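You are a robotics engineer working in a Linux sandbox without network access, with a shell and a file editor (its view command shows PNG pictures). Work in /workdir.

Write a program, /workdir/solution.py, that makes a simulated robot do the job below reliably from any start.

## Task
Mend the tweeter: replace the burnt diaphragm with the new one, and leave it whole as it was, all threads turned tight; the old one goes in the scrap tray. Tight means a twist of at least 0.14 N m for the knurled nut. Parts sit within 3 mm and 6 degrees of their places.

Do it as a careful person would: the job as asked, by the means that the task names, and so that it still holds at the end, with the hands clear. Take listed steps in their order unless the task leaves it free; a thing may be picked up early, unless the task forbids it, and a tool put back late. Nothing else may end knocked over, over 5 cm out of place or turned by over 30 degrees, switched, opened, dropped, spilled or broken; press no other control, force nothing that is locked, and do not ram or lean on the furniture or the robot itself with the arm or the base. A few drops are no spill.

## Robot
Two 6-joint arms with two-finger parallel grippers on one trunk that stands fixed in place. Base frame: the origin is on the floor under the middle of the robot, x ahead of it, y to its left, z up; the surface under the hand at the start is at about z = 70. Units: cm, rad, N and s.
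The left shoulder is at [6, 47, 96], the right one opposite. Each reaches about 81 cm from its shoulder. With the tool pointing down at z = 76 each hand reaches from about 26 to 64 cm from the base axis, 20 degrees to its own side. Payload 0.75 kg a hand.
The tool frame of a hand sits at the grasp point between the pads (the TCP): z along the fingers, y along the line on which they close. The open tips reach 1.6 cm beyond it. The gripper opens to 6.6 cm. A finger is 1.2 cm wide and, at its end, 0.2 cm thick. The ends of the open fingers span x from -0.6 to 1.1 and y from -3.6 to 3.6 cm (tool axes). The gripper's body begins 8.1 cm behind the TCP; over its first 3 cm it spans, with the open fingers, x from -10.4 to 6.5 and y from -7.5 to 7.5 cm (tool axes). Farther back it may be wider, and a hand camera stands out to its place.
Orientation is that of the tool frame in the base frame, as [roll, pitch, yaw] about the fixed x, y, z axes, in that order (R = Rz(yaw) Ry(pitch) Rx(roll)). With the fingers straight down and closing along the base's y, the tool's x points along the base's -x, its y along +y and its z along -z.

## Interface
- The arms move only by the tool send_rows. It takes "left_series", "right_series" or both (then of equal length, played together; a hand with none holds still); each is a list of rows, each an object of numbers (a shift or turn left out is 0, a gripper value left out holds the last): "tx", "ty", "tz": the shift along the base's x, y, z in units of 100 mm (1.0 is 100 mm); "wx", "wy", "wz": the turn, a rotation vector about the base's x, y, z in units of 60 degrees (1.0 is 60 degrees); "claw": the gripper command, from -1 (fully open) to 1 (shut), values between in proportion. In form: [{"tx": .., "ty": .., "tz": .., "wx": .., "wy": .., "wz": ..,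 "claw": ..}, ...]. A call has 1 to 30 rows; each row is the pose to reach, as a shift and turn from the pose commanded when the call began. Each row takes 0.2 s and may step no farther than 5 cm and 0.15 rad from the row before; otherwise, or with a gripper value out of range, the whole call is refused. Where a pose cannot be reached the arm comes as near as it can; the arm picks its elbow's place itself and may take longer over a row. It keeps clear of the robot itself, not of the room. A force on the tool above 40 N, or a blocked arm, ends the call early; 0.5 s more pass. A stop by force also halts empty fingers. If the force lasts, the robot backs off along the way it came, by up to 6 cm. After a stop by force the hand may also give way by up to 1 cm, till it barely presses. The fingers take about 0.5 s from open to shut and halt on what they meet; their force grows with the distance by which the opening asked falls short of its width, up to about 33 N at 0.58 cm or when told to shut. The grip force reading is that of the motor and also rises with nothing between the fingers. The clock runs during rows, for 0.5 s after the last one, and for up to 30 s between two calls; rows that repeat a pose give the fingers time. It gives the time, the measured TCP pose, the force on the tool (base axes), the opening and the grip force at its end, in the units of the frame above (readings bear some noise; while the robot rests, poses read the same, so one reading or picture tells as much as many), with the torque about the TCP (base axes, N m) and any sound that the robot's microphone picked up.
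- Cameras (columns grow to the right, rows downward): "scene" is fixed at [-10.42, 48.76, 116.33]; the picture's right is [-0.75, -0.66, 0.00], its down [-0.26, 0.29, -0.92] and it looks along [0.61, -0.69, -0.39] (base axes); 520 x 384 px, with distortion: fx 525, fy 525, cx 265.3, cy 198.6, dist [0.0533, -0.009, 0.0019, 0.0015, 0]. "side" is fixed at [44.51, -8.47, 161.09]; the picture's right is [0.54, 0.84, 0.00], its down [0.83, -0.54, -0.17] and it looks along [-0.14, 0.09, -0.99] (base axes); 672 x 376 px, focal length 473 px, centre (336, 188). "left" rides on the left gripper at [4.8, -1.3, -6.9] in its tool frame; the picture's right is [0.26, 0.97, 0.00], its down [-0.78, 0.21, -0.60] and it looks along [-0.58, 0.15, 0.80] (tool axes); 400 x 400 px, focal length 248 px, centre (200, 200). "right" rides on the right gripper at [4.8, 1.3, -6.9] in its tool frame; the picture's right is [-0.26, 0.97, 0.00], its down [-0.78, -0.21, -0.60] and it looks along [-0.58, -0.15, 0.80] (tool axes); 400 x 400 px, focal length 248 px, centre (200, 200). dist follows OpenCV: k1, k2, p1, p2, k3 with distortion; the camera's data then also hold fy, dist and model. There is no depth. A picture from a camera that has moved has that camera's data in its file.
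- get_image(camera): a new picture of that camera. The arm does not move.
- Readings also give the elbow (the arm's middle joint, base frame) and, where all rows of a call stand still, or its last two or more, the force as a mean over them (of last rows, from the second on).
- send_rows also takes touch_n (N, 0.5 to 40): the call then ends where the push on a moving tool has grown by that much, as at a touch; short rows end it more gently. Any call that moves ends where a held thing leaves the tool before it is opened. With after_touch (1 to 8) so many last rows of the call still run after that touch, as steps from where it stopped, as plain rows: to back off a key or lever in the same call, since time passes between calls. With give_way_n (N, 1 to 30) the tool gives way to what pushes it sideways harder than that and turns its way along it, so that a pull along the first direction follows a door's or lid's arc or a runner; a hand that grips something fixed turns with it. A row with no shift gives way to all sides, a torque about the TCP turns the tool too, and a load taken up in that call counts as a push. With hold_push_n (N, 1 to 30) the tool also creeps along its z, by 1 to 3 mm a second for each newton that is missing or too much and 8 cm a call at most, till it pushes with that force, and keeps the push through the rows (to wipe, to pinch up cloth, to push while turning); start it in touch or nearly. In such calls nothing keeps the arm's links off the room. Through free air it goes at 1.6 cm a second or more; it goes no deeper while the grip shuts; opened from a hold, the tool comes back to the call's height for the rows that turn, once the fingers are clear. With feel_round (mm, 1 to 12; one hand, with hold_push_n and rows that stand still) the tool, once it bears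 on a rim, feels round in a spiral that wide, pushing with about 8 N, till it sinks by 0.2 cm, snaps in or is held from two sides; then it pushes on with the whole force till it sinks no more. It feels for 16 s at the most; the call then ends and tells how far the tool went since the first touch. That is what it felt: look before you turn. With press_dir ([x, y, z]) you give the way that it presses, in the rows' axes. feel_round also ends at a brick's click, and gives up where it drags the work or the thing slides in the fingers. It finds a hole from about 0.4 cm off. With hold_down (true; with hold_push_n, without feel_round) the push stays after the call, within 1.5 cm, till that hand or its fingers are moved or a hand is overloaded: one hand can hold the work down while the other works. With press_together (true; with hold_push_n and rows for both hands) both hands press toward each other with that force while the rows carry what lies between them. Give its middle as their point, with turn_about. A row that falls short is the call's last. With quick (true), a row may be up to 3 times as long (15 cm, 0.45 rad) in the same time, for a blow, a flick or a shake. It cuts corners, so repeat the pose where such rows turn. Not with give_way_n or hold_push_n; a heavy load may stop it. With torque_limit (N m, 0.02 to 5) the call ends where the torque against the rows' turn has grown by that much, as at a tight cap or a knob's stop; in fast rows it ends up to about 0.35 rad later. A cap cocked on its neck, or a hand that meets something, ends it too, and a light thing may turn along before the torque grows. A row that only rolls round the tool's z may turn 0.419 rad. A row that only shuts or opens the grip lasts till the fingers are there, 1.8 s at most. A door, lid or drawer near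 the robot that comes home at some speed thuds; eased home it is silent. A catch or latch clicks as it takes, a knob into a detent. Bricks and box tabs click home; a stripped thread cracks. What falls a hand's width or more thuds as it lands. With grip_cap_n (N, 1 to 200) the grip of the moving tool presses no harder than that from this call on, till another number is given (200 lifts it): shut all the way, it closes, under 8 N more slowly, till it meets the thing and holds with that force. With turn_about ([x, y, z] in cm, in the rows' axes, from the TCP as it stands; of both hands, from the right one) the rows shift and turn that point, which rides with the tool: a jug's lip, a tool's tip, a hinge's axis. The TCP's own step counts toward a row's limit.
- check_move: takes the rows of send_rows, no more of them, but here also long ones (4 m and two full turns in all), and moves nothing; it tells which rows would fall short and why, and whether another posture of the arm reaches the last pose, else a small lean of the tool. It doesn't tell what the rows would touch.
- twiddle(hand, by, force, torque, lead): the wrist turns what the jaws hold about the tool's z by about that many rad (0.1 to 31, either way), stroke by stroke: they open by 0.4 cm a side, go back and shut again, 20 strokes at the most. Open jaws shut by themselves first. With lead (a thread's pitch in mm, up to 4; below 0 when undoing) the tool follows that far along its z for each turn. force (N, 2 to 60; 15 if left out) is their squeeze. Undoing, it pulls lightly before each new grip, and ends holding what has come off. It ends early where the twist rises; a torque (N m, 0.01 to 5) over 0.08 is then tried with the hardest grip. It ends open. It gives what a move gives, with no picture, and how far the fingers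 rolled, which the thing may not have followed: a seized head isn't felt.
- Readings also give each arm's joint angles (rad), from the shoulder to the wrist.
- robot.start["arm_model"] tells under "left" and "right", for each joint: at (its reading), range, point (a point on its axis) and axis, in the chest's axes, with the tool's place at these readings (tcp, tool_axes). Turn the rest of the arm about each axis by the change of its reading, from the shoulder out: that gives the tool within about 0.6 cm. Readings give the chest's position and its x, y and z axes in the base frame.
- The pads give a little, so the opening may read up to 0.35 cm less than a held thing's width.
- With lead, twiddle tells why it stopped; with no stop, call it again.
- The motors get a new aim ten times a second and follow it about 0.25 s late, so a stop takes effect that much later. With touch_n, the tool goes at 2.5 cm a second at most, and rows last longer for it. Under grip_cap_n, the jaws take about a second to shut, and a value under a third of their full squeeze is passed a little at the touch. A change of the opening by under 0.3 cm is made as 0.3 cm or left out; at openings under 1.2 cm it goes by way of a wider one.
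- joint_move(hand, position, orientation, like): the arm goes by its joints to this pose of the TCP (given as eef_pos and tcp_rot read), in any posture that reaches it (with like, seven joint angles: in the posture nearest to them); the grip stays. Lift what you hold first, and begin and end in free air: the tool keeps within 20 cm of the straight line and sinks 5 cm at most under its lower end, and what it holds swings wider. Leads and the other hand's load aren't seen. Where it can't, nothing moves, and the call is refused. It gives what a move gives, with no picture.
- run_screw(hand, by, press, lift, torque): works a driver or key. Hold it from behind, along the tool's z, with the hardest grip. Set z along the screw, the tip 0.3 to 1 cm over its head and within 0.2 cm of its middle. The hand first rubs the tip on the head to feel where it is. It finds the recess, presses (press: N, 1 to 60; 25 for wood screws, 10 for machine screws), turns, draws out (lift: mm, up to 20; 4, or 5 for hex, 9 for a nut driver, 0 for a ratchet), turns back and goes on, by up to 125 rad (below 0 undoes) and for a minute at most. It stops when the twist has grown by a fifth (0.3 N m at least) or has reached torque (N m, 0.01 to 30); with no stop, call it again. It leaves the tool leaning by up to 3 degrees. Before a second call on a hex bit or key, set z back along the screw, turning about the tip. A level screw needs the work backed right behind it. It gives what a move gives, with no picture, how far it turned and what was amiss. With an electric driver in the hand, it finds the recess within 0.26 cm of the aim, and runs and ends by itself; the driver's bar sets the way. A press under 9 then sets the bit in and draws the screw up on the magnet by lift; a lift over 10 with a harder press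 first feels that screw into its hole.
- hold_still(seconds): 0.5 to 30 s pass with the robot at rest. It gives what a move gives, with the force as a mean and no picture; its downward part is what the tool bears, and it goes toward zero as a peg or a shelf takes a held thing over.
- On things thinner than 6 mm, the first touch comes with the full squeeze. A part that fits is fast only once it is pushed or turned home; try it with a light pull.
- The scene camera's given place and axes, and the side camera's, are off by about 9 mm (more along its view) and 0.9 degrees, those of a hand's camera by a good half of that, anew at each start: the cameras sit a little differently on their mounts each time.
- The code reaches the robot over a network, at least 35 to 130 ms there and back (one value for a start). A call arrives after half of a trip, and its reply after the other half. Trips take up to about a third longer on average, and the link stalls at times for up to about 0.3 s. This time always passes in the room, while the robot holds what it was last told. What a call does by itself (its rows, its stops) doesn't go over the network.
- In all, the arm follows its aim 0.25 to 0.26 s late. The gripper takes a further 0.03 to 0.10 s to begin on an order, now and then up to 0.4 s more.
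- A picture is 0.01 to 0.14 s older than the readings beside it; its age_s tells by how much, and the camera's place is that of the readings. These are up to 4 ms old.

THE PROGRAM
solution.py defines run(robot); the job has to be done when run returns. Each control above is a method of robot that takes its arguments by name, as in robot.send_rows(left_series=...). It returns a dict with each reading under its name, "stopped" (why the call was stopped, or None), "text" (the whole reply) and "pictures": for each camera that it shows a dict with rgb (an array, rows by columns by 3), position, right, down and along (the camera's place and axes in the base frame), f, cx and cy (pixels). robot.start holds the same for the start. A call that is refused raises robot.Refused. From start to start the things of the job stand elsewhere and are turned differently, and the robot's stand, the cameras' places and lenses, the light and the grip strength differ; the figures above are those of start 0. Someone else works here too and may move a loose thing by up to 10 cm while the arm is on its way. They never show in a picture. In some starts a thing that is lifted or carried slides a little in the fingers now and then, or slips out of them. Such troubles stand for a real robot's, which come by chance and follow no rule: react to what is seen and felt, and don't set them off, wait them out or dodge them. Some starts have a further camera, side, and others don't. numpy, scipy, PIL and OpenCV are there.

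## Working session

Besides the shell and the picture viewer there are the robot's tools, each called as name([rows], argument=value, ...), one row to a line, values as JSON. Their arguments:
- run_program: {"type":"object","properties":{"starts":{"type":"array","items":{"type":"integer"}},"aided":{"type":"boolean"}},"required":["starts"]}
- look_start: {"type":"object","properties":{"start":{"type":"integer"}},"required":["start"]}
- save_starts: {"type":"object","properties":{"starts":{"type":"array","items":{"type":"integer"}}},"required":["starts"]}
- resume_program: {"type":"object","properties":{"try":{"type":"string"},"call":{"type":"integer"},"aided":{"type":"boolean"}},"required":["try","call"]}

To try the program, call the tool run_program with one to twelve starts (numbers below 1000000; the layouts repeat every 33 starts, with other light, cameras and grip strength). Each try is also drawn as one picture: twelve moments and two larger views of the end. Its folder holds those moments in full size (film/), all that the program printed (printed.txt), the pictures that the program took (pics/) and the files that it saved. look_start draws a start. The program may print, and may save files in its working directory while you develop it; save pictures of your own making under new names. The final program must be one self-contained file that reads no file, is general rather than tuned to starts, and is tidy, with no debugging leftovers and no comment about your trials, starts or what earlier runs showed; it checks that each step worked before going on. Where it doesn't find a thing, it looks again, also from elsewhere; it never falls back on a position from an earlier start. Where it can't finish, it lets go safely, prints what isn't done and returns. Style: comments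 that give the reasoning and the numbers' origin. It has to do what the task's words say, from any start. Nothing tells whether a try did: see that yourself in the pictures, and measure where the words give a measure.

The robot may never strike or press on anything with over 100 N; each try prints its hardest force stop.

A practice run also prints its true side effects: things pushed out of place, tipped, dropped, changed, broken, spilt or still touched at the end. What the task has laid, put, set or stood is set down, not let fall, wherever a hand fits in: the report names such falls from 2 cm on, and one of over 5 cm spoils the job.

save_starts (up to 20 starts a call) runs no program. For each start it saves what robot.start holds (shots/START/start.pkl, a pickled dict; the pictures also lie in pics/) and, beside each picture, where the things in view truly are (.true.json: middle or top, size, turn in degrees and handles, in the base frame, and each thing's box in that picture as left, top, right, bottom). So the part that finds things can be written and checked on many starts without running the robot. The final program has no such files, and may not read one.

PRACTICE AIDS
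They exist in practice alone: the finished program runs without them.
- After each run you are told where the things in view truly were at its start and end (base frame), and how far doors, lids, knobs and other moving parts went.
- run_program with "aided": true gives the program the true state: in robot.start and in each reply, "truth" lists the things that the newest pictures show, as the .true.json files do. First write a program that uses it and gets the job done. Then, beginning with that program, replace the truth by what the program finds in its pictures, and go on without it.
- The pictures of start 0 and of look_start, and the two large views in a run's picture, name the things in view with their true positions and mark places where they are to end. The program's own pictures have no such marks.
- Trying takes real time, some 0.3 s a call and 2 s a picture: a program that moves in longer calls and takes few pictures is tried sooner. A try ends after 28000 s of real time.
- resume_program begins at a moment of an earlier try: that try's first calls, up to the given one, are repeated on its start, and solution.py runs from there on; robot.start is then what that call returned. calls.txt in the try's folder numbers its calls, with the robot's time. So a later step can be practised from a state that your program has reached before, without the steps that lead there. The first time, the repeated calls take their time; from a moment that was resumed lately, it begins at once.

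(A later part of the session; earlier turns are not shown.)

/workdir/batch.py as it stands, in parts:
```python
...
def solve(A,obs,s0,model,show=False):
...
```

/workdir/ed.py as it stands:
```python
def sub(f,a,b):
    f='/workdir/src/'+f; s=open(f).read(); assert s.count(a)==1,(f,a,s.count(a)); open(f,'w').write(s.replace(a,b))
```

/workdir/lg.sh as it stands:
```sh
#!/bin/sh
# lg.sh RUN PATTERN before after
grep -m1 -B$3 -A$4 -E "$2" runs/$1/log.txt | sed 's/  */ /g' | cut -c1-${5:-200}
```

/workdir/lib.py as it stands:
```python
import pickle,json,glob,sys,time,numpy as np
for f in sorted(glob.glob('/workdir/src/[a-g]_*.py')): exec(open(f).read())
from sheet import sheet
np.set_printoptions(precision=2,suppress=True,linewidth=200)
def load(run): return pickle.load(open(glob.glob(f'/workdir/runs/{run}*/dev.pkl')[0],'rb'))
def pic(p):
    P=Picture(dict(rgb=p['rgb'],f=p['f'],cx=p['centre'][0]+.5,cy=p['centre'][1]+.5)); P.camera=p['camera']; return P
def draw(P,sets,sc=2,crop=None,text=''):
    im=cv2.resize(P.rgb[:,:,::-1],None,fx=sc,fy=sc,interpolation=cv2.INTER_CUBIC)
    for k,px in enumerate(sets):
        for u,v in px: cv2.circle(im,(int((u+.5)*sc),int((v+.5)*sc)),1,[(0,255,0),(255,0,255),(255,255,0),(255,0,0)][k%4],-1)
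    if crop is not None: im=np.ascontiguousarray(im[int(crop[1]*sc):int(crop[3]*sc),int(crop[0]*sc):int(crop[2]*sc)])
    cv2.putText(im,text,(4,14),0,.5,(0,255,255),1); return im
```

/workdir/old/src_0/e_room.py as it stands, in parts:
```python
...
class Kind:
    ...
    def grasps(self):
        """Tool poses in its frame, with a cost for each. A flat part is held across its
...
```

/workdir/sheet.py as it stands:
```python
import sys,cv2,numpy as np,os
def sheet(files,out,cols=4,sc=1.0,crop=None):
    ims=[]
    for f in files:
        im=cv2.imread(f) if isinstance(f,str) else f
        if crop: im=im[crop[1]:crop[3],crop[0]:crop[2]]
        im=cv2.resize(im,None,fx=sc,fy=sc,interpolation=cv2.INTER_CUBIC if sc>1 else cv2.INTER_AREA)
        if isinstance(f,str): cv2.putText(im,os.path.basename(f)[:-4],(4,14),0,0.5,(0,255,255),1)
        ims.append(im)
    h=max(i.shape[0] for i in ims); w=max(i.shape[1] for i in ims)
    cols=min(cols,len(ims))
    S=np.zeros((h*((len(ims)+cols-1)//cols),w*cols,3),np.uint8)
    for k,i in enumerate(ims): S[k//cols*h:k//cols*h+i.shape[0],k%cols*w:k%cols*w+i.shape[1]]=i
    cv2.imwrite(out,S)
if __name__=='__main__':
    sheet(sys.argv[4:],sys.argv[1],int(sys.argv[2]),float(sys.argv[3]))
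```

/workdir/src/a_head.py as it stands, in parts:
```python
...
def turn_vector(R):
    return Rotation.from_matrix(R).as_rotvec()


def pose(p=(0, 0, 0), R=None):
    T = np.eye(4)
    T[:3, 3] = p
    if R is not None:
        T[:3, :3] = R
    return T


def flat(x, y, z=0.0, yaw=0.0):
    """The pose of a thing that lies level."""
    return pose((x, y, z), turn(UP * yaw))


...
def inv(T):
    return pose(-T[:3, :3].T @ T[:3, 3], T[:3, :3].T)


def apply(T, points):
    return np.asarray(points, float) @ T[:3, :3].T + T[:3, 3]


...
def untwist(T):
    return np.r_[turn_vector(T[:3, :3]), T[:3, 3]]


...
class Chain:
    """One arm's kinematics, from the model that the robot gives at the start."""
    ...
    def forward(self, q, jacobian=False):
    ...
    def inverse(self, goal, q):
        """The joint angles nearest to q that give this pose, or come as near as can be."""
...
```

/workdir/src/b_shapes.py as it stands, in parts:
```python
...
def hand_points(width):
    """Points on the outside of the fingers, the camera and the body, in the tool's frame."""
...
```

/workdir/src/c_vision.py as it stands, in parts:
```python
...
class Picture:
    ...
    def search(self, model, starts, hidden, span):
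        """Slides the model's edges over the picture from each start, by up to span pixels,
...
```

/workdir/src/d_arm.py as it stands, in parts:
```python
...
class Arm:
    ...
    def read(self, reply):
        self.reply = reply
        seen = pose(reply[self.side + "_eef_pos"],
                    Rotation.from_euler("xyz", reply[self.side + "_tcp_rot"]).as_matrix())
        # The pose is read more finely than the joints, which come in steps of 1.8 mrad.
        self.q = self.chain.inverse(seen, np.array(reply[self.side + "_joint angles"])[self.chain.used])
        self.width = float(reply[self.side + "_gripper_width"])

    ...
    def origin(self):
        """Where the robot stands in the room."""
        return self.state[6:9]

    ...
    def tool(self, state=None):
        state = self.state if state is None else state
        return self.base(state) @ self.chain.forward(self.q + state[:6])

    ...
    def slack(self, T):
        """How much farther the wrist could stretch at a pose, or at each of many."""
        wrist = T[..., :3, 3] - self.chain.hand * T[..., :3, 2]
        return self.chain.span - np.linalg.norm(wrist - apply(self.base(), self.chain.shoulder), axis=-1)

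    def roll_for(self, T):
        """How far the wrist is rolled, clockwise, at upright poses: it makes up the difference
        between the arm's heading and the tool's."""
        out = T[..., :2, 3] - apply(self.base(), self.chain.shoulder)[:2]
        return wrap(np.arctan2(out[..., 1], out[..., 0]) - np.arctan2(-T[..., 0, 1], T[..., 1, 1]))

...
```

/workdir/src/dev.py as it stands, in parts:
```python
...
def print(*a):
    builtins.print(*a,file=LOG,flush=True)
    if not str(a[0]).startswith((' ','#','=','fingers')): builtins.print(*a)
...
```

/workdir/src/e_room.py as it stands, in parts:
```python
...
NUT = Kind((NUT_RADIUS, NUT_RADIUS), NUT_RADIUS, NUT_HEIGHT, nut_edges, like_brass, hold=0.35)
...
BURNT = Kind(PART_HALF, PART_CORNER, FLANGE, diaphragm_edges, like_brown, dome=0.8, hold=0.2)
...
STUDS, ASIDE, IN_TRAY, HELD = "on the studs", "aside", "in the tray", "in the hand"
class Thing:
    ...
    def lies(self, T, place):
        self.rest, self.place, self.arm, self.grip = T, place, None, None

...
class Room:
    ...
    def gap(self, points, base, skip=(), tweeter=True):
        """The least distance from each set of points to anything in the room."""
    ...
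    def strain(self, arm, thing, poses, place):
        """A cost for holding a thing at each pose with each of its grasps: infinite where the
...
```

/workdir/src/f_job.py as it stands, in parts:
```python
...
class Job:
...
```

View /workdir/v/b.png

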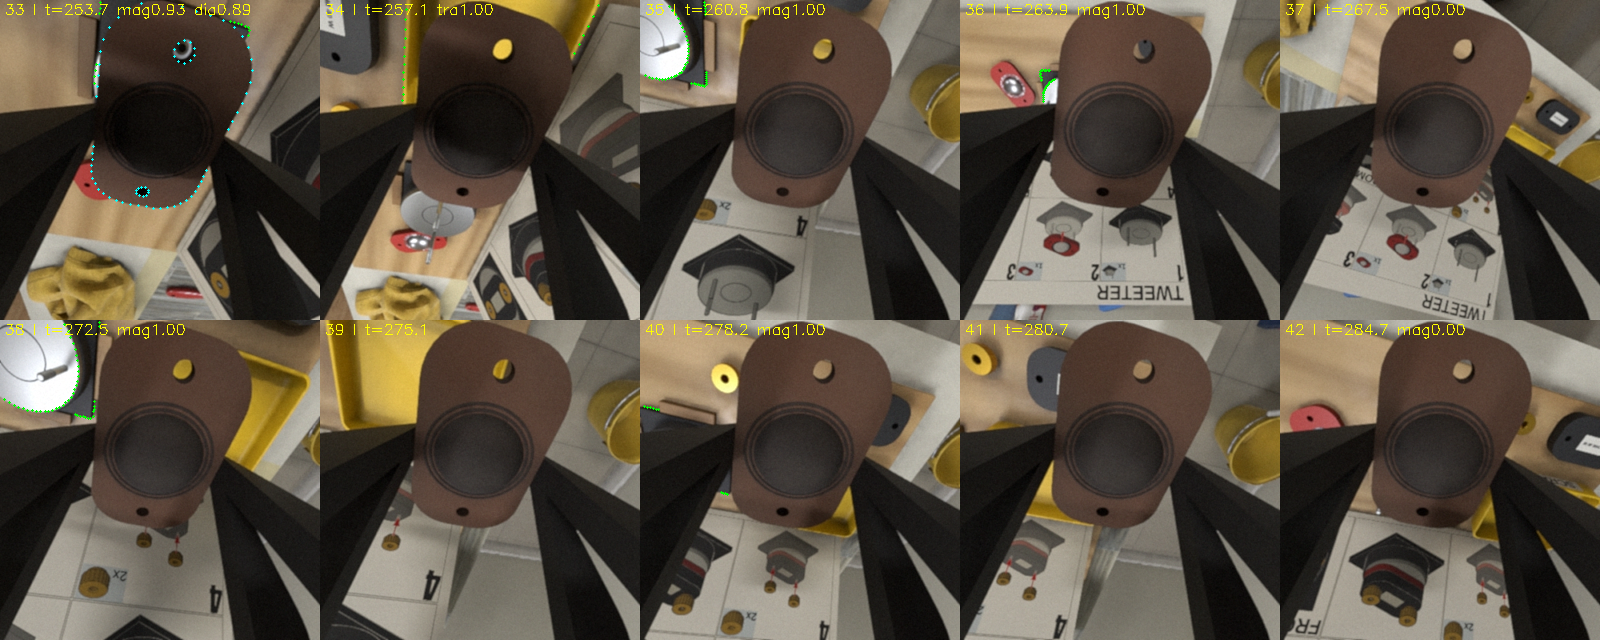

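View /workdir/v/a.png

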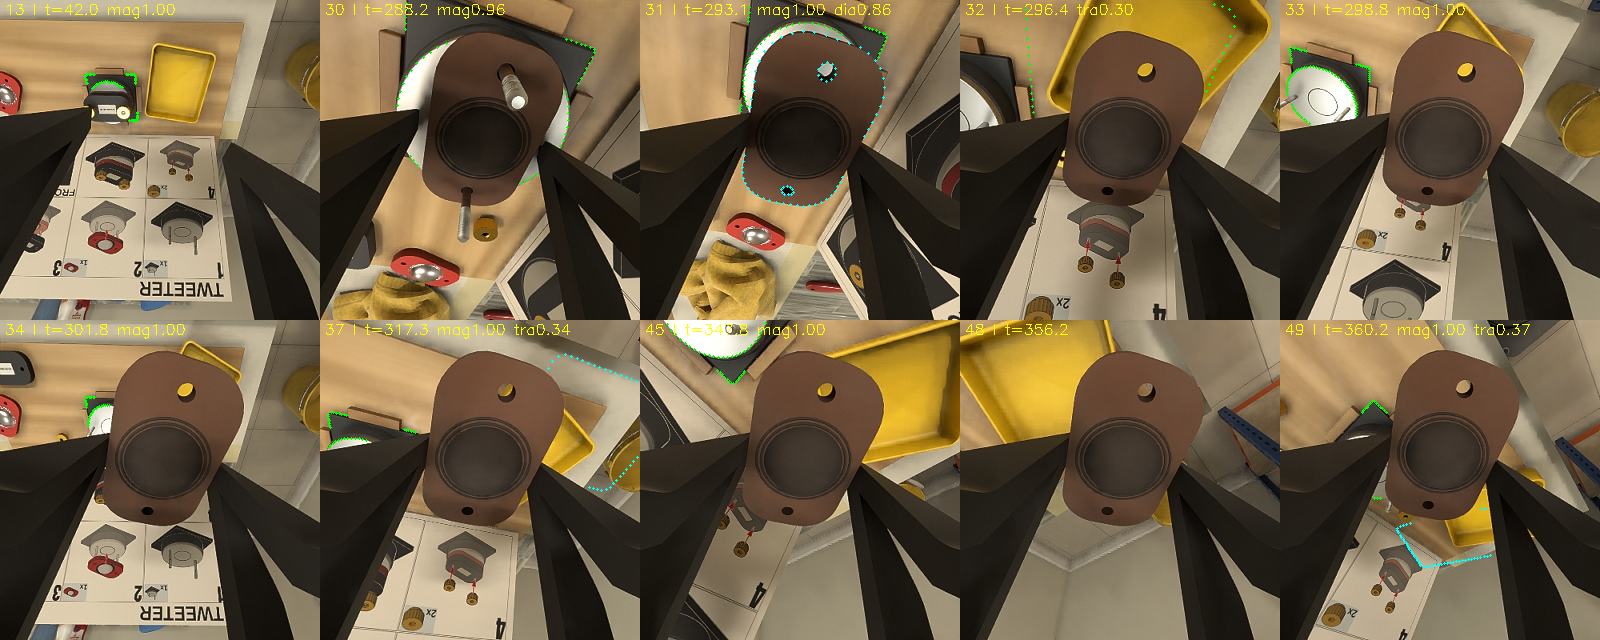

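```bash
cd /workdir && sed -n '/#95 t=199.9 PLAN/,/checkpoint 2/p' runs/016_start11/log.txt | sed 's/  */ /g' | cut -c1-180; echo == 7; ./lg.sh 016_start7 "Looking again" 5 6; echo == 1;  ./lg.sh 016_start1 "Looking again" 30 3 170
```

```text
 #95 t=199.9 PLAN left nut aside: left grasp yaw 108 lean 0 -> [4.3 8.5 0. ] y-0.0 t0.0 aside
 #98 t=209.2 pic 22 left nut (in the hand) 1.00/36 [4.67 8.52 2.32] y0.0 t0.8 d[-0. -0.01 -0. ] true [4.75 8.52 2.4 ] y-82 t2
 #114 t=229.8 settle False calls 16 miss mm [ 3.9 -4. 2.6] deg [-0.5 -0.6 0. ]
 #115 t=231.3 push to [4.27 8.61 1.9 ] tool [4.09 8.4 2.06] w2.08 g33.3 F[-10.4, 11.3, 12.4] M[-0.04, 0.08, -0.04] lag[ 3 4 -4 4 -18 -6]
 #116 t=232.6 push to [4.27 8.61 1.65] tool [4.12 8.38 2.02] w2.08 g32.7 F[-0.5, -0.8, 17.7] M[0.24, 0.21, -0.07] lag[ -6 10 13 4 -16 -3]
 #119 t=235.3 pic 23 left nut (aside) 0.94/51 [ 4.12 8.27 -0.05] y-0.1 t0.4 d[-0.02 0.01 -0.05] true [4.15 8.33 0. ] y-82 t0
=== checkpoint 2 at call 119 t=235.3
== 7
 #146 t=260.4 push to [ 0.99 14.53 1.88] tool [ 0.95 14.37 2.31] w4.7 g32.8 F[-4.7, 6.9, 7.7] M[0.0, 0.09, 0.04] lag[ 0 4 -8 0 -16 0]
 #149 t=263.1 pic 34 burnt diaphragm (in the tray) 0.96/84 [ 0.94 14.8 0.46] y-0.1 t0.3 d[-0.05 -0.04 0.16] true [ 0.6 14.7 0.35] y-0 t0
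=== checkpoint 4 at call 149 t=263.1
 #149 t=263.1 PLAN new diaphragm on the studs: right grasp yaw -19 lean 0 -> [0. 0. 3.2] y180.0 t0.0 on the studs
 #152 t=272.4 pic 35 new diaphragm (aside) 0.24/84 0.23/75 NOT SEEN at [-3.56 -9.51 0.02] y70.6 t0.0 true [-6.5 -8.4 -0.05] y70 t0
Looking again: the new diaphragm is not where it was.
 #155 t=275.7 pic 36 r magnet 1.00/91 innov mm [-0.3 0.5 -0.4] deg [ 0. 0.1 -0.2]
 #155 t=275.7 pic 36 new diaphragm (aside) 1.00/84 [-6.52 -8.36 0.09] y69.7 t0.2 d[-0.02 -0.11 0.09] true [-6.5 -8.4 -0.05] y70 t0
 #155 t=275.7 PLAN new diaphragm on the studs: right grasp yaw -20 lean 5 -> [0. 0. 3.2] y180.0 t0.0 on the studs
 #157 t=279.7 pic 37 new diaphragm (aside) 1.00/84 [-6.49 -8.43 0.13] y69.5 t0.2 d[ 0.03 -0.07 0.04] true [-6.5 -8.4 -0.05] y70 t0
 #159 t=281.1 pic 38 new diaphragm (aside) 1.00/84 [-6.51 -8.45 0.11] y69.6 t0.3 d[-0.01 -0.02 -0.01] true [-6.5 -8.4 -0.05] y70 t0
 #160 t=282.4 shut tool [-6.05 -8.46 2.14] w4.67 g33.1 F[0.6, 1.0, -0.1] M[-0.11, 0.05, 0.03] lag[ 1 -22 -5 -3 4 6]
== 1
 #65 t=108.2 roll 2.849 tool [ 0.17 -2.82 8.22] w3.35 g0.1 F[3.2, 1.8, 1.1] M[-0.12, 0.1, 0.04] lag[ 0 -24 -3 1 1 1] nut [-0.1 -3. 5.9] y-171 t0
 #71 t=114.3 settle True calls 6 miss mm [-0.1 -0.5 0.8] deg [-0.3 -0. 0.2]
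 #73 t=119.3 roll -2.836 tool [ 0.06 -3.01 8.04] w2.08 g32.9 F[4.0, 4.4, 1.5] M[-0.25, 0.21, 0.01] lag[ 1 -28 -4 -1 -1 -14] nut [ 0. -3. 6.] y153 t0
 #74 t=123.1 roll 2.834 tool [ 0.08 -3. 8.13] w3.38 g0.1 F[-6.1, -6.7, -1.1] M[0.09, -0.18, 0.03] lag[ 1 -28 -1 0 -5 16] nut [ 0. -3. 6.] y153 t0
 #75 t=127.1 roll -2.835 tool [ 0.1 -2.97 8.18] w2.08 g32.8 F[5.9, 5.9, 3.6] M[-0.19, 0.13, 0.03] lag[ 1 -28 0 0 -5 -15] nut [ 0. -2.9 6.1] y119 t1
 #76 t=128.1 push to [ 0.1 -2.97 8.68] tool [ 0.11 -2.96 8.98] w2.08 g33.6 F[5.0, 5.2, -3.7] M[0.17, -0.1, 0.02] lag[ 0 -47 -19 0 11 1]
 #77 t=129.5 push to [ 0.11 -2.96 9.8 ] tool [ 0.01 -3.04 9.82] w2.08 g33.1 F[-0.8, -0.4, -4.7] M[0.17, -0.13, -0.02] lag[ -1 -56 -11 0 -1 0]
 #78 t=129.5 pic 16 r magnet 0.90/50 innov mm [-0.5 0.1 0.2] deg [ 0.2 -0.2 0.3]
 #78 t=129.5 pic 16 right nut (in the hand) 0.97/35 [-0.08 -3.02 7.73] y-152.9 t1.0 d[ 0.08 0.06 -0.02] true [ 0. -3. 7.7] y119 t1
 #78 t=129.5 PLAN right nut aside: right grasp yaw -153 lean 0 -> [ 0.3 -9.5 0. ] y-0.0 t0.0 aside
 #81 t=138.7 pic 17 right nut (in the hand) 0.97/35 [ 0.51 -9.37 1.27] y-0.3 t0.8 d[ 0.03 -0.01 -0.03] true [ 0.5 -9.3 1.2] y-89 t1
 #82 t=139.8 settle True calls 1 miss mm [1.8 0.2 0.6] deg [ 0.5 -0.4 0.1]
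 #83 t=141.4 push to [ 0.22 -9.46 1.89] tool [ 0.33 -9.25 2.16] w2.08 g32.6 F[-0.4, -0.8, 8.2] M[-0.15, 0.27, 0.03] lag[ -5 0 -1 2 -10 -8]
 #86 t=144.0 pic 18 right nut (aside) 0.87/52 [ 0.44 -9.32 -0. ] y0.1 t0.3 d[ 0.01 -0.04 -0. ] true [ 0.4 -9.2 0. ] y-88 t0
=== checkpoint 1 at call 86 t=144.0
 #86 t=144.0 PLAN left nut aside: left grasp yaw -30 lean 0 -> [-8.5 13.5 0. ] y-0.0 t0.0 aside
 #89 t=150.8 pic 19 l magnet 1.00/58 innov mm [-0.4 0.1 0.3] deg [-0.1 -0.1 0. ]
 #91 t=153.4 settle True calls 1 miss mm [-0.8 0.2 1.3] deg [0.1 0.1 0.1]
 #92 t=153.4 pic 20 l magnet 0.98/50 innov mm [-0.2 0.1 -0.3] deg [-0. 0. 0.]
 #97 t=158.5 settle True calls 5 miss mm [-0.5 -0. -1.2] deg [ 0.1 -0.1 -0. ]
 #99 t=161.7 roll 2.840 tool [0.01 3.09 7.56] w3.4 g0.1 F[8.9, -9.6, -0.5] M[0.11, 0.1, -0.01] lag[ 0 -31 -18 2 10 -10] nut [0. 3. 5.6] y-0 t0
 #100 t=165.7 roll -2.837 tool [-0.11 3.16 7.62] w2.05 g32.8 F[-12.1, 13.2, -1.6] M[-0.12, -0.12, -0.01] lag[ 1 -28 -21 -4 5 13] nut [0.05 3. 5.7 ] y-36 t0
 #101 t=169.5 roll 2.835 tool [0.14 2.96 8.25] w3.35 g0.1 F[-6.7, 7.5, -0.6] M[-0.14, -0.05, 0.01] lag[ 0 -30 3 2 -7 -15] nut [0. 3. 5.7] y-35 t0
 #109 t=177.6 settle True calls 8 miss mm [ 0.2 -0.7 -0.5] deg [-0. -0.1 -0.2]
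 #111 t=182.7 roll -2.837 tool [0.03 2.93 8.15] w2.05 g32.6 F[3.7, -3.3, 0.9] M[-0.01, 0.21, -0.03] lag[ -1 -35 1 -2 -1 13] nut [0. 3. 5.7] y-72 t0
 #112 t=186.5 roll 2.841 tool [-0.04 3.05 7.99] w3.35 g0.1 F[-5.1, 5.7, -0.6] M[-0.14, -0.17, -0.01] lag[ 0 -36 -1 -1 -4 -9] nut [0. 3. 5.7] y-72 t0
 #113 t=190.5 roll -2.834 tool [-0.02 3.1 8.09] w2.08 g33.3 F[2.2, -2.3, -0.6] M[-0.09, -0.05, -0.01] lag[ 1 -25 -21 -3 9 16] nut [0. 3. 5.8] y-106 t0
 #114 t=194.3 roll 2.837 tool [0.27 2.86 8.81] w3.38 g0.1 F[5.2, -4.1, 0.9] M[0.13, 0.12, 0.03] lag[ 0 -25 3 3 -2 -13] nut [0. 3. 5.8] y-105 t0
 #115 t=195.5 settle True calls 1 miss mm [-0.4 0.1 -0.7] deg [ 0.1 -0.2 0.1]
 #117 t=200.9 roll -2.843 tool [0.3 2.83 9.13] w0.0 g25.7 F[-9.6, 10.3, 0.8] M[-0.14, -0.07, 0.02] lag[ 1 -17 -5 1 -1 7] nut [-0.05 3. 5.8 ] y-56 t0
Looking again: the left nut is not between the fingers.
 #121 t=207.8 pic 21 l magnet 1.00/51 innov mm [ 0.6 -0.2 0.3] deg [-0.1 -0.2 -0.1]
 #121 t=207.8 pic 21 left nut (aside) 0.88/51 [0.03 3.04 5.68] y-0.0 t0.2 d[0.03 0.04 0.05] true [-0.05 3. 5.8 ] y-56 t0
 #121 t=207.8 PLAN left nut aside: left grasp yaw -30 lean 0 -> [-8.5 13.5 0. ] y-0.0 t0.0 aside
```

```bash
cd /workdir && cat > t1.py <<'E'
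from lib import *
np.set_printoptions(precision=4)
S=pickle.load(open('shots/1/start.pkl','rb'))
print(S['arm_model']['left'])
for side in ('left','right'):
    C=Chain(S,side); d=C.tool[:3,3]-C.points[5]; a=C.axes[5]
    print(side,'offset',np.linalg.norm(np.cross(d,a)),'axis vs z',np.cross(a,C.tool[:3,2]),'span',C.span)
E
python3 t1.py; cat > t2.py <<'E'
import re,glob,numpy as np,sys
for f in sorted(glob.glob('runs/'+sys.argv[1]+'*/log.txt')):
    prev=None; out=[]
    for l in open(f):
        if 'checkpoint' in l: out.append('|')
        m=re.search(r'#(\d+) t=\S+ roll (\S+) tool \[(.*?)\] w(\S+) .*lag\[(.*?)\]',l)
        if m:
            n=int(m[1]); T=np.array(m[3].split(),float); lag=np.array(m[5].split(),int)
            if prev and n==prev[0]+1 and abs(float(m[2])-prev[3])>5 and float(m[4])>3: out.append(f"{10*(T-prev[1])[2]:.0f}({prev[2][2]}>{lag[2]})")
            prev=(n,T,lag,float(m[2]))
    print(f[5:-8],' '.join(out))
E
python3 t2.py 016
```

```text
{'at': [0.8882, 0.20385, 0.00017, 1.44147, 0.0007, 1.50901, 0.88628], 'range': [[-3.05433, 3.05433], [-1.81514, 1.22173], [0.0, 0.0], [0.03491, 3.10669], [-3.05433, 3.05433], [-1.8326, 2.19911], [-3.05433, 3.05433]], 'point': [[6.0, 47.0, -4.8], [6.0, 47.0, 0.0], [6.0, 47.0, 0.0], [13.51, 37.76, 28.17], [26.09, 22.29, 26.68], [32.38, 14.55, 25.94], [32.29, 14.65, 15.47]], 'axis': [[0.0, 0.0, -1.0], [0.776, 0.6308, 0.0], [0.0, 0.0, 0.0], [0.776, 0.6308, 0.0], [-0.629, 0.7738, 0.0744], [0.7759, 0.6308, -0.0007], [0.0086, -0.0094, 0.9999]], 'slides': [False, False, False, False, False, False, False], 'tcp': [32.22, 14.74, 5.97], 'tool_axes': [[-1.0, 0.001, 0.0078], [0.0011, 1.0, 0.0093], [-0.0078, 0.0094, -0.9999]]}
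left offset 0.011728170062248156 axis vs z [0.     0.0008 0.    ] span 60.57900845983936
right offset 0.010321222065198097 axis vs z [-0.     -0.0008  0.    ] span 60.58905500551762
016_start1 | -1(-5>-8) -1(-4>-10) 2(-9>0) -1(-1>-6) 1(-2>-3) 1(-4>-1) | 6(-21>3) -2(1>-1) 7(-21>3) -1(-6>-12) 3(-5>-4) 0(-1>-2) 4(-6>4) 3(-4>5) |
016_start10 | 0(-9>-9) 1(-7>-7) -0(-6>-7) 0(-6>-8) 0(-5>-7) 0(-7>-4) | -0(-5>-7) -1(-7>-12) -0(-11>-11) -1(-8>-13) -0(-6>-5) 0(-4>-4) | |
016_start11 | 0(-3>-2) -1(-6>-4) 1(-7>-7) -0(-5>-8) 0(-4>-5) 1(-1>-2) | 0(-5>-5) 0(-4>-4) 0(-6>-5) -0(-5>-5) -0(-5>-5) 0(-6>-6) | | |
016_start12 | -1(-4>-7) 0(-5>-5) -2(-3>-8) -2(-7>-14) 0(-6>-9) 0(-4>-3) |
016_start21 | 1(-9>-4) 0(-5>-1) -1(-3>-6) 0(-4>-6) 0(-6>-5) -0(-2>-4) | 2(-6>1) -0(-3>-5) 1(-8>-1) -1(-3>-7) 0(-7>-1) 2(-11>1) | | | | | 1(-8>-4) 0(-4>-5) 1(-5>-4) -0(-2>-5) 1(-6>-4) | -1(-5>-11) 1(-5>-4) 0(-3>-5) 0(-5>-6) 1(-7>-4) |
016_start3 | 1(-6>-4) -0(-2>-3) -0(-6>-6) 0(-6>-8) 0(-4>-4) -1(-4>-3) | 0(-3>-3) 0(-4>-4) 0(-4>-4) 0(-7>-3) -0(-4>-5) 0(-4>-4) | | |
016_start31 | -0(-4>-8) 1(-8>-3) 2(-4>0) -0(-4>-5) -0(-2>-4) 2(-3>6) | -3(4>-9) 9(-15>9) -0(-9>-15) -3(-17>-29) -1(-2>-14) 1(-7>2) | | | | | 1(-6>-6) 2(-9>-5) 1(-8>-7) -0(-12>-11) -1(-9>-11) | -3(-15>-29) 5(-21>-10) -3(-27>-39) -0(-7>-23) 1(-17>-16) |
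016_start5 | 0(-8>-7) 1(-6>-2) -0(-3>-3) -0(-5>-7) -1(-3>-9) -0(-5>-7) | -2(1>-9) -0(1>-6) 2(-9>-7) -1(-5>-12) 1(-10>-8) 2(-8>-3) | | |
016_start6 | 0(-4>-4) 0(-4>-3) 0(-5>-5) -0(-4>-4) -0(-6>-6) -0(-5>-4) | 1(-4>-6) 0(-3>-2) 0(-5>-3) 0(-5>-5) 0(-4>-5) -0(-5>-5) | | |
016_start7 | 1(-9>-5) 0(-6>-6) 0(-6>-6) 0(-5>-6) -1(-5>-7) 0(-6>-5) | 2(-10>-7) -0(-8>-14) -1(-6>-10) 3(-8>4) 2(-7>-5) 1(-9>-6) | | | | | 0(-4>-3) 0(-4>-5) 1(-7>-3) 0(-3>-2) 0(-3>-4) | 0(-4>-4) 0(-5>-3) 0(-4>-7) 0(-7>-5) 1(-5>-2) |
016_start8 | -0(-7>-12) -0(-6>-10) -0(-5>-9) 1(-9>-4) 0(-6>-3) -2(-6>-13) | -4(5>-15) 0(-6>-4) 2(-18>-4) 0(-22>-11) 1(-1>6) -4(-14>-28) | | | | | 2(-14>-6) 1(-11>-11) 2(-14>-8) 2(-15>-9) 1(-12>-11) | -0(5>-5) 1(-2>-8) -3(12>-1) 2(-12>2) -3(-3>-3) |
016_start9 | -0(-5>-3) -0(-4>-7) 0(-5>-9) 0(-4>-4) 0(-3>-3) 1(-7>-3) | -0(6>-2) 1(-11>-5) 7(-19>5) 3(0>11) -3(7>-11) -5(-1>-19) | | | | | 3(-6>0) 1(-10>-5) 1(-13>-5) 2(-12>-8) 1(-11>-11) | 1(-29>-25) 3(-34>-9) 4(-14>-10) 7(-28>-8) 3(-17>-10) |
```

```bash
cd /workdir && ls runs/003_start4 runs/004_start13 runs/007_start2 runs/016_start1; python3 - <<'P'
import pickle,glob
for f in sorted(glob.glob('/workdir/runs/00*/*.pkl')):
    try:
        D=pickle.load(open(f,'rb')); print(f,type(D),list(D.keys()) if isinstance(D,dict) else len(D))
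        c=D['calls'][3] if isinstance(D,dict) else D[3]; print('   ',list(c.keys()))
    except Exception as e: print(f,e)
P
ls runs/016_start1/pics | head -4; cat runs/016_start1/pics/$(ls runs/016_start1/pics | grep json | head -1)
```

```text
runs/003_start4:
calls.txt
film
film.png
log.pkl
pics
printed.txt
solution.py

runs/004_start13:
calls.txt
film
film.png
log.pkl
pics
printed.txt
solution.py

runs/007_start2:
calls.txt
film
film.png
pics
printed.txt
solution.py

runs/016_start1:
calls.txt
dev.pkl
film
film.png
log.txt
pics
printed.txt
solution.py
/workdir/runs/003_start4/log.pkl <class 'list'> 14
/workdir/runs/003_start4/log.pkl 'tuple' object has no attribute 'keys'
/workdir/runs/004_start13/log.pkl <class 'tuple'> 2
/workdir/runs/004_start13/log.pkl tuple index out of range
/workdir/runs/006_start13/log.pkl <class 'tuple'> 2
/workdir/runs/006_start13/log.pkl tuple index out of range
/workdir/runs/007_start9/log.pkl <class 'tuple'> 2
/workdir/runs/007_start9/log.pkl tuple index out of range
/workdir/runs/008_start4/dev.pkl <class 'dict'> ['pics', 'calls', 'n']
    ['side', 't', 'q', 'aim', 'tool', 'width', 'n', 'learned']
/workdir/runs/009_start4/dev.pkl <class 'dict'> ['pics', 'calls', 'n']
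    ['side', 't', 'q', 'aim', 'tool', 'width', 'n', 'learned']
/workdir/runs/009_start4/st.pkl <class 'dict'> ['state', 'cov']
/workdir/runs/009_start4/st.pkl 'calls'
000_left.json
000_left.png
000_right.json
000_right.png
{"position": [27.52, 13.45, 108.92], "right": [-0.2529, 0.9674, 0.0102], "down": [0.7802, 0.1977, 0.5934], "along": [0.5721, 0.1581, -0.8049], "f": 247.7, "cx": 200.0, "cy": 200.0, "age_s": 0.019}
```

```bash
cd /workdir && cat > t1.py <<'E'
from lib import *
def walk(o,out):
    if isinstance(o,dict):
        if 'left_joint angles' in o: out.append(o)
        else:
            for v in o.values(): walk(v,out)
    elif isinstance(o,(list,tuple)):
        for v in o: walk(v,out)
for f,s in (('003_start4',4),('004_start13',13),('006_start13',13),('007_start9',9)):
    R=[]; walk(pickle.load(open(f'runs/{f}/log.pkl','rb')),R)
    S=pickle.load(open(f'shots/{s}/start.pkl','rb'))
    for side in ('left','right'):
        C=Chain(S,side); D=[];P=[];Q=[]
        for r in R:
            qr=np.array(r[side+'_joint angles'])[C.used]
            T=pose(r[side+'_eef_pos'],Rotation.from_euler('xyz',r[side+'_tcp_rot']).as_matrix())
            if Q and np.abs(qr-Q[-1]).max()<1e-6: continue
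            Q.append(qr); D.append(C.inverse(T,qr)-qr); P.append(untwist(inv(C.forward(qr))@T))
        D=np.array(D)*1000;P=np.array(P);Q=np.array(Q)
        print(f,side,len(D),'dq mean',D.mean(0),'sd',D.std(0),'pose sd',P.std(0)*[1e3,1e3,1e3,10,10,10],'elbow range',Q[:,2].min(),Q[:,2].max())
        if len(D)>40: print(np.c_[Q[:,2],D][::max(1,len(D)//14)])
print(R[5]['left_joint angles'],R[5]['right_joint angles'],R[5]['left_eef_pos'],R[5]['left_tcp_rot'],R[5]['left_elbow'])
E
python3 t1.py
```

```text
003_start4 left 9 dq mean [ 0.17 -1.07  1.82  0.09 -0.37  0.19] sd [0.83 1.27 2.6  0.56 1.45 0.89] pose sd [0.69 0.86 0.9  0.24 0.4  0.19] elbow range 0.304 1.984
003_start4 right 13 dq mean [ 0.48  0.23 -0.88 -0.23  0.72  0.17] sd [0.84 0.71 0.83 0.63 0.82 1.29] pose sd [0.7  0.81 1.23 0.31 0.42 0.27] elbow range 0.82 1.998
004_start13 left 170 dq mean [ 0.05 -0.07  0.9  -0.01 -0.57  0.19] sd [0.64 2.5  4.81 0.88 2.77 0.9 ] pose sd [0.97 1.07 0.99 0.27 0.31 0.33] elbow range 0.25 1.984
[[ 1.22  0.15  1.26  0.44  1.12 -0.71  0.05]
 [ 1.98  0.52  1.07  0.19  1.21 -0.23  0.7 ]
 [ 0.61  0.14 -2.47  3.78 -0.5  -1.14  0.67]
 [ 0.61 -0.22  1.11 -0.81  0.16 -0.06 -0.76]
 [ 0.59  0.45 -1.58  2.32  0.03 -1.96  0.04]
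 [ 0.61 -0.46 -1.32  2.28 -0.03 -0.91 -0.13]
 [ 0.61  1.15 -0.2  -1.06 -1.48  2.   -0.09]
 [ 0.58  1.36 -0.5   3.18  0.07 -1.97  0.96]
 [ 0.6  -0.67  0.03  0.05 -0.31  0.7   0.97]
 [ 0.61 -0.29  1.59 -2.32 -0.79  1.77  0.69]
 [ 0.6  -0.05  2.79 -4.35 -0.13  2.7   1.02]
 [ 0.6  -0.27 -0.33  2.11 -1.1  -1.37 -0.55]
 [ 0.62  0.07 -2.11  2.71 -0.52 -3.33  0.61]
 [ 0.62 -0.46  0.43  1.52  1.57 -2.   -0.88]
 [ 1.51  0.91 -0.53  1.54 -0.49 -1.    1.54]]
004_start13 right 175 dq mean [ 0.32  0.13  0.05  0.17 -0.12  0.17] sd [0.74 0.93 1.47 0.81 1.3  0.82] pose sd [1.01 1.06 1.03 0.32 0.36 0.41] elbow range 0.826 1.993
[[ 1.53 -0.33  0.31 -0.3   1.48 -0.85 -1.07]
 [ 0.97 -0.07 -1.13  2.16 -1.43 -0.09 -0.38]
 [ 0.97 -0.08  0.96 -2.04 -0.44 -0.07 -0.4 ]
 [ 0.97  0.74 -1.42  1.72  1.09 -0.88  0.2 ]
 [ 0.97  0.62  0.24 -0.65  1.85  1.66  0.52]
 [ 0.97  0.57  0.54 -0.1  -0.27  1.41  0.64]
 [ 0.97  1.09  0.05  1.78  1.   -2.17  1.05]
 [ 0.97  0.56  0.56  0.85  0.49 -1.47  1.46]
 [ 0.97  1.37  0.7  -2.2   0.47  1.99  1.81]
 [ 0.96  1.47  0.43  0.35  0.31 -0.3   1.61]
 [ 0.98 -0.37 -0.61 -1.23 -1.09  0.58  0.65]
 [ 0.97 -0.13  0.   -1.34  0.02  0.71  0.2 ]
 [ 0.97  0.75 -1.18  0.34  0.11 -1.78 -0.41]
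 [ 1.67 -1.28  1.45 -0.73  0.71 -0.46 -1.34]
 [ 1.99  0.38  1.37 -0.61 -0.59  1.23  0.62]]
006_start13 left 19 dq mean [-0.04  0.26  0.93  1.   -0.94  0.96] sd [0.44 0.83 0.6  0.77 0.73 0.97] pose sd [0.85 0.88 0.94 0.2  0.14 0.24] elbow range 1.22 1.984
006_start13 right 297 dq mean [-0.07 -0.47  1.13  0.24 -0.67 -0.46] sd [0.59 4.79 9.74 0.87 4.96 2.01] pose sd [0.89 1.17 0.97 0.25 0.34 0.4 ] elbow range 0.19 1.529
[[  1.53  -0.33   0.31  -0.3    1.48  -0.85  -1.07]
 [  0.97  -1.24  -0.77   1.71  -0.27  -1.68  -0.52]
 [  0.96  -0.07   0.22   0.38   0.06  -0.27  -0.33]
 [  0.97  -0.53   0.03  -0.75  -0.71   0.87   1.11]
 [  0.98   1.02  -1.     0.78   0.58  -0.66  -0.13]
 [  0.99  -0.06  -0.37   1.55  -0.64  -3.04  -1.18]
 [  1.    -0.74   0.32  -2.06   0.82   1.7   -2.43]
 [  0.94   0.15   0.5   -1.81  -0.89  -0.31  -0.71]
 [  0.8    0.57  -0.96   2.04   0.05  -2.41  -0.89]
 [  0.68   0.43  -1.17   4.18   0.11  -3.01  -0.26]
 [  0.52  -0.9    1.38  -1.73   1.5    1.94  -0.99]
 [  0.19  -0.23  -0.5   -1.02   0.51   0.38   0.33]
 [  0.24   0.77  -0.8    3.88  -0.26  -1.87  -0.14]
 [  0.43  -0.25  -3.06   6.18  -0.21  -3.92  -1.64]
 [  0.24   0.2    5.06 -10.44   0.42   5.3    0.1 ]]
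007_start9 left 323 dq mean [ 0.18  0.07  0.38 -0.   -0.35  0.18] sd [0.6  0.86 1.32 0.83 1.19 0.96] pose sd [0.9  1.09 1.   0.28 0.28 0.36] elbow range 0.641 1.855
[[ 1.44 -0.43 -1.64  0.64  0.26 -1.23 -0.87]
 [ 1.49  0.28  0.26 -0.35 -0.22  1.06 -0.29]
 [ 1.46  1.12  0.17 -0.87  0.63  0.33  0.34]
 [ 1.42  0.86 -0.68  1.45 -0.12 -1.04  2.34]
 [ 1.45  0.27  0.88  0.12 -0.54  0.28  2.12]
 [ 1.46  0.49  0.55 -0.9  -0.9  -0.37  0.35]
 [ 1.46  1.05  0.54  1.3   0.41 -1.97  0.89]
 [ 1.03  1.29 -1.26  2.98 -0.96 -1.58 -0.16]
 [ 1.07  0.94  0.98  0.31 -1.9  -1.81  2.61]
 [ 1.05  1.4  -0.56 -0.09 -0.88 -0.09 -0.1 ]
 [ 1.07 -0.74 -0.15  1.84  0.77  0.24 -1.38]
 [ 1.07 -0.11  0.3   0.75  0.15 -0.4  -0.09]
 [ 1.07 -0.42 -0.07 -0.29  0.05 -1.04  0.05]
 [ 0.65 -0.13 -1.01  1.64  1.57 -1.36 -0.15]
 [ 0.65 -0.15  0.33  0.41  1.42 -1.02 -1.98]]
007_start9 right 322 dq mean [ 0.16 -0.13  0.82  0.05 -0.43  0.14] sd [0.58 0.94 1.42 0.84 1.18 1.05] pose sd [0.88 1.02 1.07 0.27 0.24 0.35] elbow range 0.621 1.854
[[ 1.53  0.01 -0.08  1.73  0.91 -0.15  0.03]
 [ 1.49 -0.85  0.57 -0.3   0.47 -0.58  0.75]
 [ 1.46  1.17 -0.44  1.88 -1.09 -1.23  0.14]
 [ 1.43 -0.81  0.21  1.39  1.29 -1.51  1.06]
 [ 1.46 -0.47 -0.35 -0.15  1.6   0.29 -1.25]
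 [ 1.46  0.93  1.34 -0.21 -1.13 -0.69  1.33]
 [ 1.46 -0.26 -0.96 -0.04  0.38 -0.78  1.12]
 [ 1.03 -0.36 -0.97  2.63  0.46 -2.49  0.37]
 [ 1.07 -0.2   0.86 -2.23 -0.77  1.49  0.16]
 [ 1.05  0.97  0.54  0.45 -0.89  0.43  1.44]
 [ 1.07  0.39  1.33 -2.51 -1.34  1.47  0.07]
 [ 1.07 -0.23  0.72 -0.58  1.27  1.03 -0.08]
 [ 1.07  0.34 -1.5   0.89 -0.09  0.19 -1.17]
 [ 0.65  0.68 -0.21  1.53 -0.17 -0.17  1.3 ]]
[0.916, 0.323, 0.0, 1.798, 0.023, 1.075, 0.864] [0.918, 0.323, 0.0, 1.794, 0.019, 1.077, 0.867] [29.87, 15.28, 86.96] [3.114, -0.049, 3.103] [15.19, 35.01, 122.61]
```

```bash
cd /workdir && cat > t1.py <<'E'
from lib import *
from scipy.optimize import minimize
def walk(o,out):
    if isinstance(o,dict):
        if 'left_joint angles' in o: out.append(o)
        else:
            for v in o.values(): walk(v,out)
    elif isinstance(o,(list,tuple)):
        for v in o: walk(v,out)
for f,s in (('004_start13',13),('006_start13',13),('007_start9',9)):
    R=[]; walk(pickle.load(open(f'runs/{f}/log.pkl','rb')),R)
    S=pickle.load(open(f'shots/{s}/start.pkl','rb'))
    for side in ('left','right'):
        C=Chain(S,side); E=[];JJ=[];Q=[]
        for r in R:
            qr=np.array(r[side+'_joint angles'])[C.used]
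            T=pose(r[side+'_eef_pos'],Rotation.from_euler('xyz',r[side+'_tcp_rot']).as_matrix())
            if Q and np.abs(qr-Q[-1]).max()<1e-6: continue
            Q.append(qr); F,J=C.forward(qr,True); E.append(np.r_[turn_vector(T[:3,:3]@F[:3,:3].T),T[:3,3]-F[:3,3]]); JJ.append(J)
        if len(E)<50: continue
        E=np.array(E)*1e3; JJ=np.array(JJ)
        def nll(x):
            V=x[0]**2*JJ@JJ.swapaxes(1,2)+np.diag([x[1]**2]*3+[(100*x[2])**2]*3)
            return (np.linalg.slogdet(V)[1]+np.einsum('ni,ni->n',E,np.linalg.solve(V,E[...,None])[...,0])).sum()
        print(f,side,'joint mrad, rot mrad, pos mm',np.round(np.abs(minimize(nll,[.5,.5,.1],method='Nelder-Mead').x),3))
E
python3 t1.py
```

```text
004_start13 left joint mrad, rot mrad, pos mm [0.6  0.62 0.12]
004_start13 right joint mrad, rot mrad, pos mm [0.68 0.47 0.12]
006_start13 right joint mrad, rot mrad, pos mm [0.57 0.67 0.1 ]
007_start9 left joint mrad, rot mrad, pos mm [0.58 0.59 0.12]
007_start9 right joint mrad, rot mrad, pos mm [0.55 0.61 0.15]
```

```bash
cd /workdir && python3 - <<'P'
from ed import sub
sub('d_arm.py','''        self.reply = reply
        seen = pose(reply[self.side + "_eef_pos"],
                    Rotation.from_euler("xyz", reply[self.side + "_tcp_rot"]).as_matrix())
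        # The pose is read more finely than the joints, which come in steps of 1.8 mrad.
        self.q = self.chain.inverse(seen, np.array(reply[self.side + "_joint angles"])[self.chain.used])
''','''        """Joins the read angles and the read pose, whose angles scatter alike (0.6 mrad) and
        whose place scatters by 0.12 mm. The pose alone says little about a stretched elbow."""
        self.reply = reply
        q = np.array(reply[self.side + "_joint angles"])[self.chain.used]
        R = Rotation.from_euler("xyz", reply[self.side + "_tcp_rot"]).as_matrix()
        T, J = self.chain.forward(q, True)
        weight = np.repeat([1, 0.0006 / 0.012], 3)
        error = weight * np.r_[turn_vector(R @ T[:3, :3].T), reply[self.side + "_eef_pos"] - T[:3, 3]]
        J = J * weight[:, None]
        self.q = q + np.linalg.solve(J.T @ J + np.eye(6), J.T @ error)
''')
P
cat >> lib.py <<'E'
def job_at(run,k=None,i=-1):
    """Job restored from checkpoint k, with the things and arm state of picture i if k is None"""
    D=load(run); c=D['checkpoints'][max(D['checkpoints']) if k is None else k]
    class Rb: start=c['start']
    job=Job(Rb)
    for a,d in zip(job.arms,c['arms']): a.__dict__.update(d)
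    for t,d in zip(job.room.things,c['things']): t.__dict__.update(d)
    return job,D
E
cat > t1.py <<'E'
from lib import *
job,D=job_at('016_start12',1); R=job.room
for a in job.arms:
    print(a.side,a.state[:10],np.sqrt(np.diag(a.covariance))[:10],a.state[16:])
    print(a.slack(R.nuts[1].pose@NUT.grasps[0]),R.strain(a,R.nuts[1],[R.nuts[1].pose],STUDS).ravel())
job,D=job_at('016_start10',3); R=job.room; R.burnt.lies(flat(-8.94,8.76,0,np.radians(71)),ASIDE)
for a in job.arms:
    print(a.origin(),R.strain(a,R.burnt,[R.burnt.pose],ASIDE).ravel())
    for g in BURNT.grasps[[0,5]]:
        T=R.burnt.pose@g; P=apply(T,hand_points(BURNT.opening)); gp=R.gap(P[:,None],a.origin(),[R.burnt]); print(a.slack(T),a.roll_for(T),gp.min(),P[gp.argmin()])
for r in sorted(glob.glob('runs/016*')):
    job,D=job_at(r[5:]); m=D['truth']['driver magnet'][0]['centre']
    print(r,[ (a.origin()+[m[0],m[1],71.2],round(float(a.slack(job.room.nuts[1].seat@NUT.grasps[0])),2)) for a in job.arms])
E
python3 t1.py
```

```text
right [ -0.01   0.    -0.     0.07   0.02   0.01 -42.8    1.69 -70.8   -0.01] [0.03 0.01 0.01 0.   0.01 0.01 1.3  0.42 0.25 0.03] [0.01 0.01]
-0.4565429022711669 [inf inf inf inf inf inf inf inf inf inf inf inf]
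left [  0.01   0.01  -0.02   0.01  -0.07   0.02 -44.61   1.93 -70.86   0.02] [0.03 0.01 0.02 0.01 0.01 0.01 1.32 0.82 0.3  0.03] [-0.  0.]
-0.06539595304818846 [inf inf inf inf inf inf inf inf inf inf inf inf]
[-32.95   1.55 -70.79] [inf inf inf inf inf inf inf inf inf inf]
3.3153171557375742 -1.5565134083372918 -3.210610042328881 [-21.5    5.15  10.  ]
3.320729181511844 1.5745844113710525 -3.194373335564144 [-17.24   3.69  10.  ]
[-32.96   2.46 -70.91] [inf inf inf inf inf inf inf inf inf inf]
16.381709606055786 2.305008202723142 -3.0948471252194736 [-21.5    5.15  10.  ]
15.978551330807356 -0.8265715027362415 -3.0948471252194736 [-17.24   3.69  10.  ]
runs/016_start1 [(array([ 0.55, -0.45,  0.41]), 5.03), (array([0.54, 0.46, 0.29]), 7.08)]
runs/016_start10 [(array([ 0.55, -0.45,  0.41]), 5.03), (array([0.54, 0.46, 0.29]), 7.08)]
runs/016_start11 [(array([1.06, 0.48, 0.86]), -1.25), (array([1.26, 0.5 , 0.39]), 9.04)]
runs/016_start12 [(array([ 0.7 , -0.41,  0.4 ]), -0.46), (array([-1.11, -0.17,  0.34]), -0.07)]
runs/016_start21 [(array([0.09, 0.1 , 0.7 ]), 2.7), (array([ 0.03, -0.91,  0.34]), 4.6)]
runs/016_start3 [(array([ 0.21, -0.38,  0.69]), -8.91), (array([ 0.01,  0.03, -0.02]), 8.47)]
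runs/016_start31 [(array([ 0.17, -0.11,  0.5 ]), -0.09), (array([-0.11, -0.25,  0.01]), 0.96)]
runs/016_start5 [(array([ 0.64, -0.65,  0.37]), 2.49), (array([ 0.02,  0.39, -0.04]), 3.62)]
runs/016_start6 [(array([0.61, 0.03, 0.58]), -5.7), (array([0.85, 0.09, 0.07]), 12.46)]
runs/016_start7 [(array([-0.03,  0.01,  0.53]), 5.2), (array([0.81, 0.81, 0.08]), 6.81)]
runs/016_start8 [(array([0.74, 0.56, 0.26]), -0.49), (array([-0.79, -0.72, -0.09]), 0.43)]
runs/016_start9 [(array([ 0.99, -0.29,  0.52]), -0.22), (array([ 0.14, -0.12,  0.16]), 0.85)]
```

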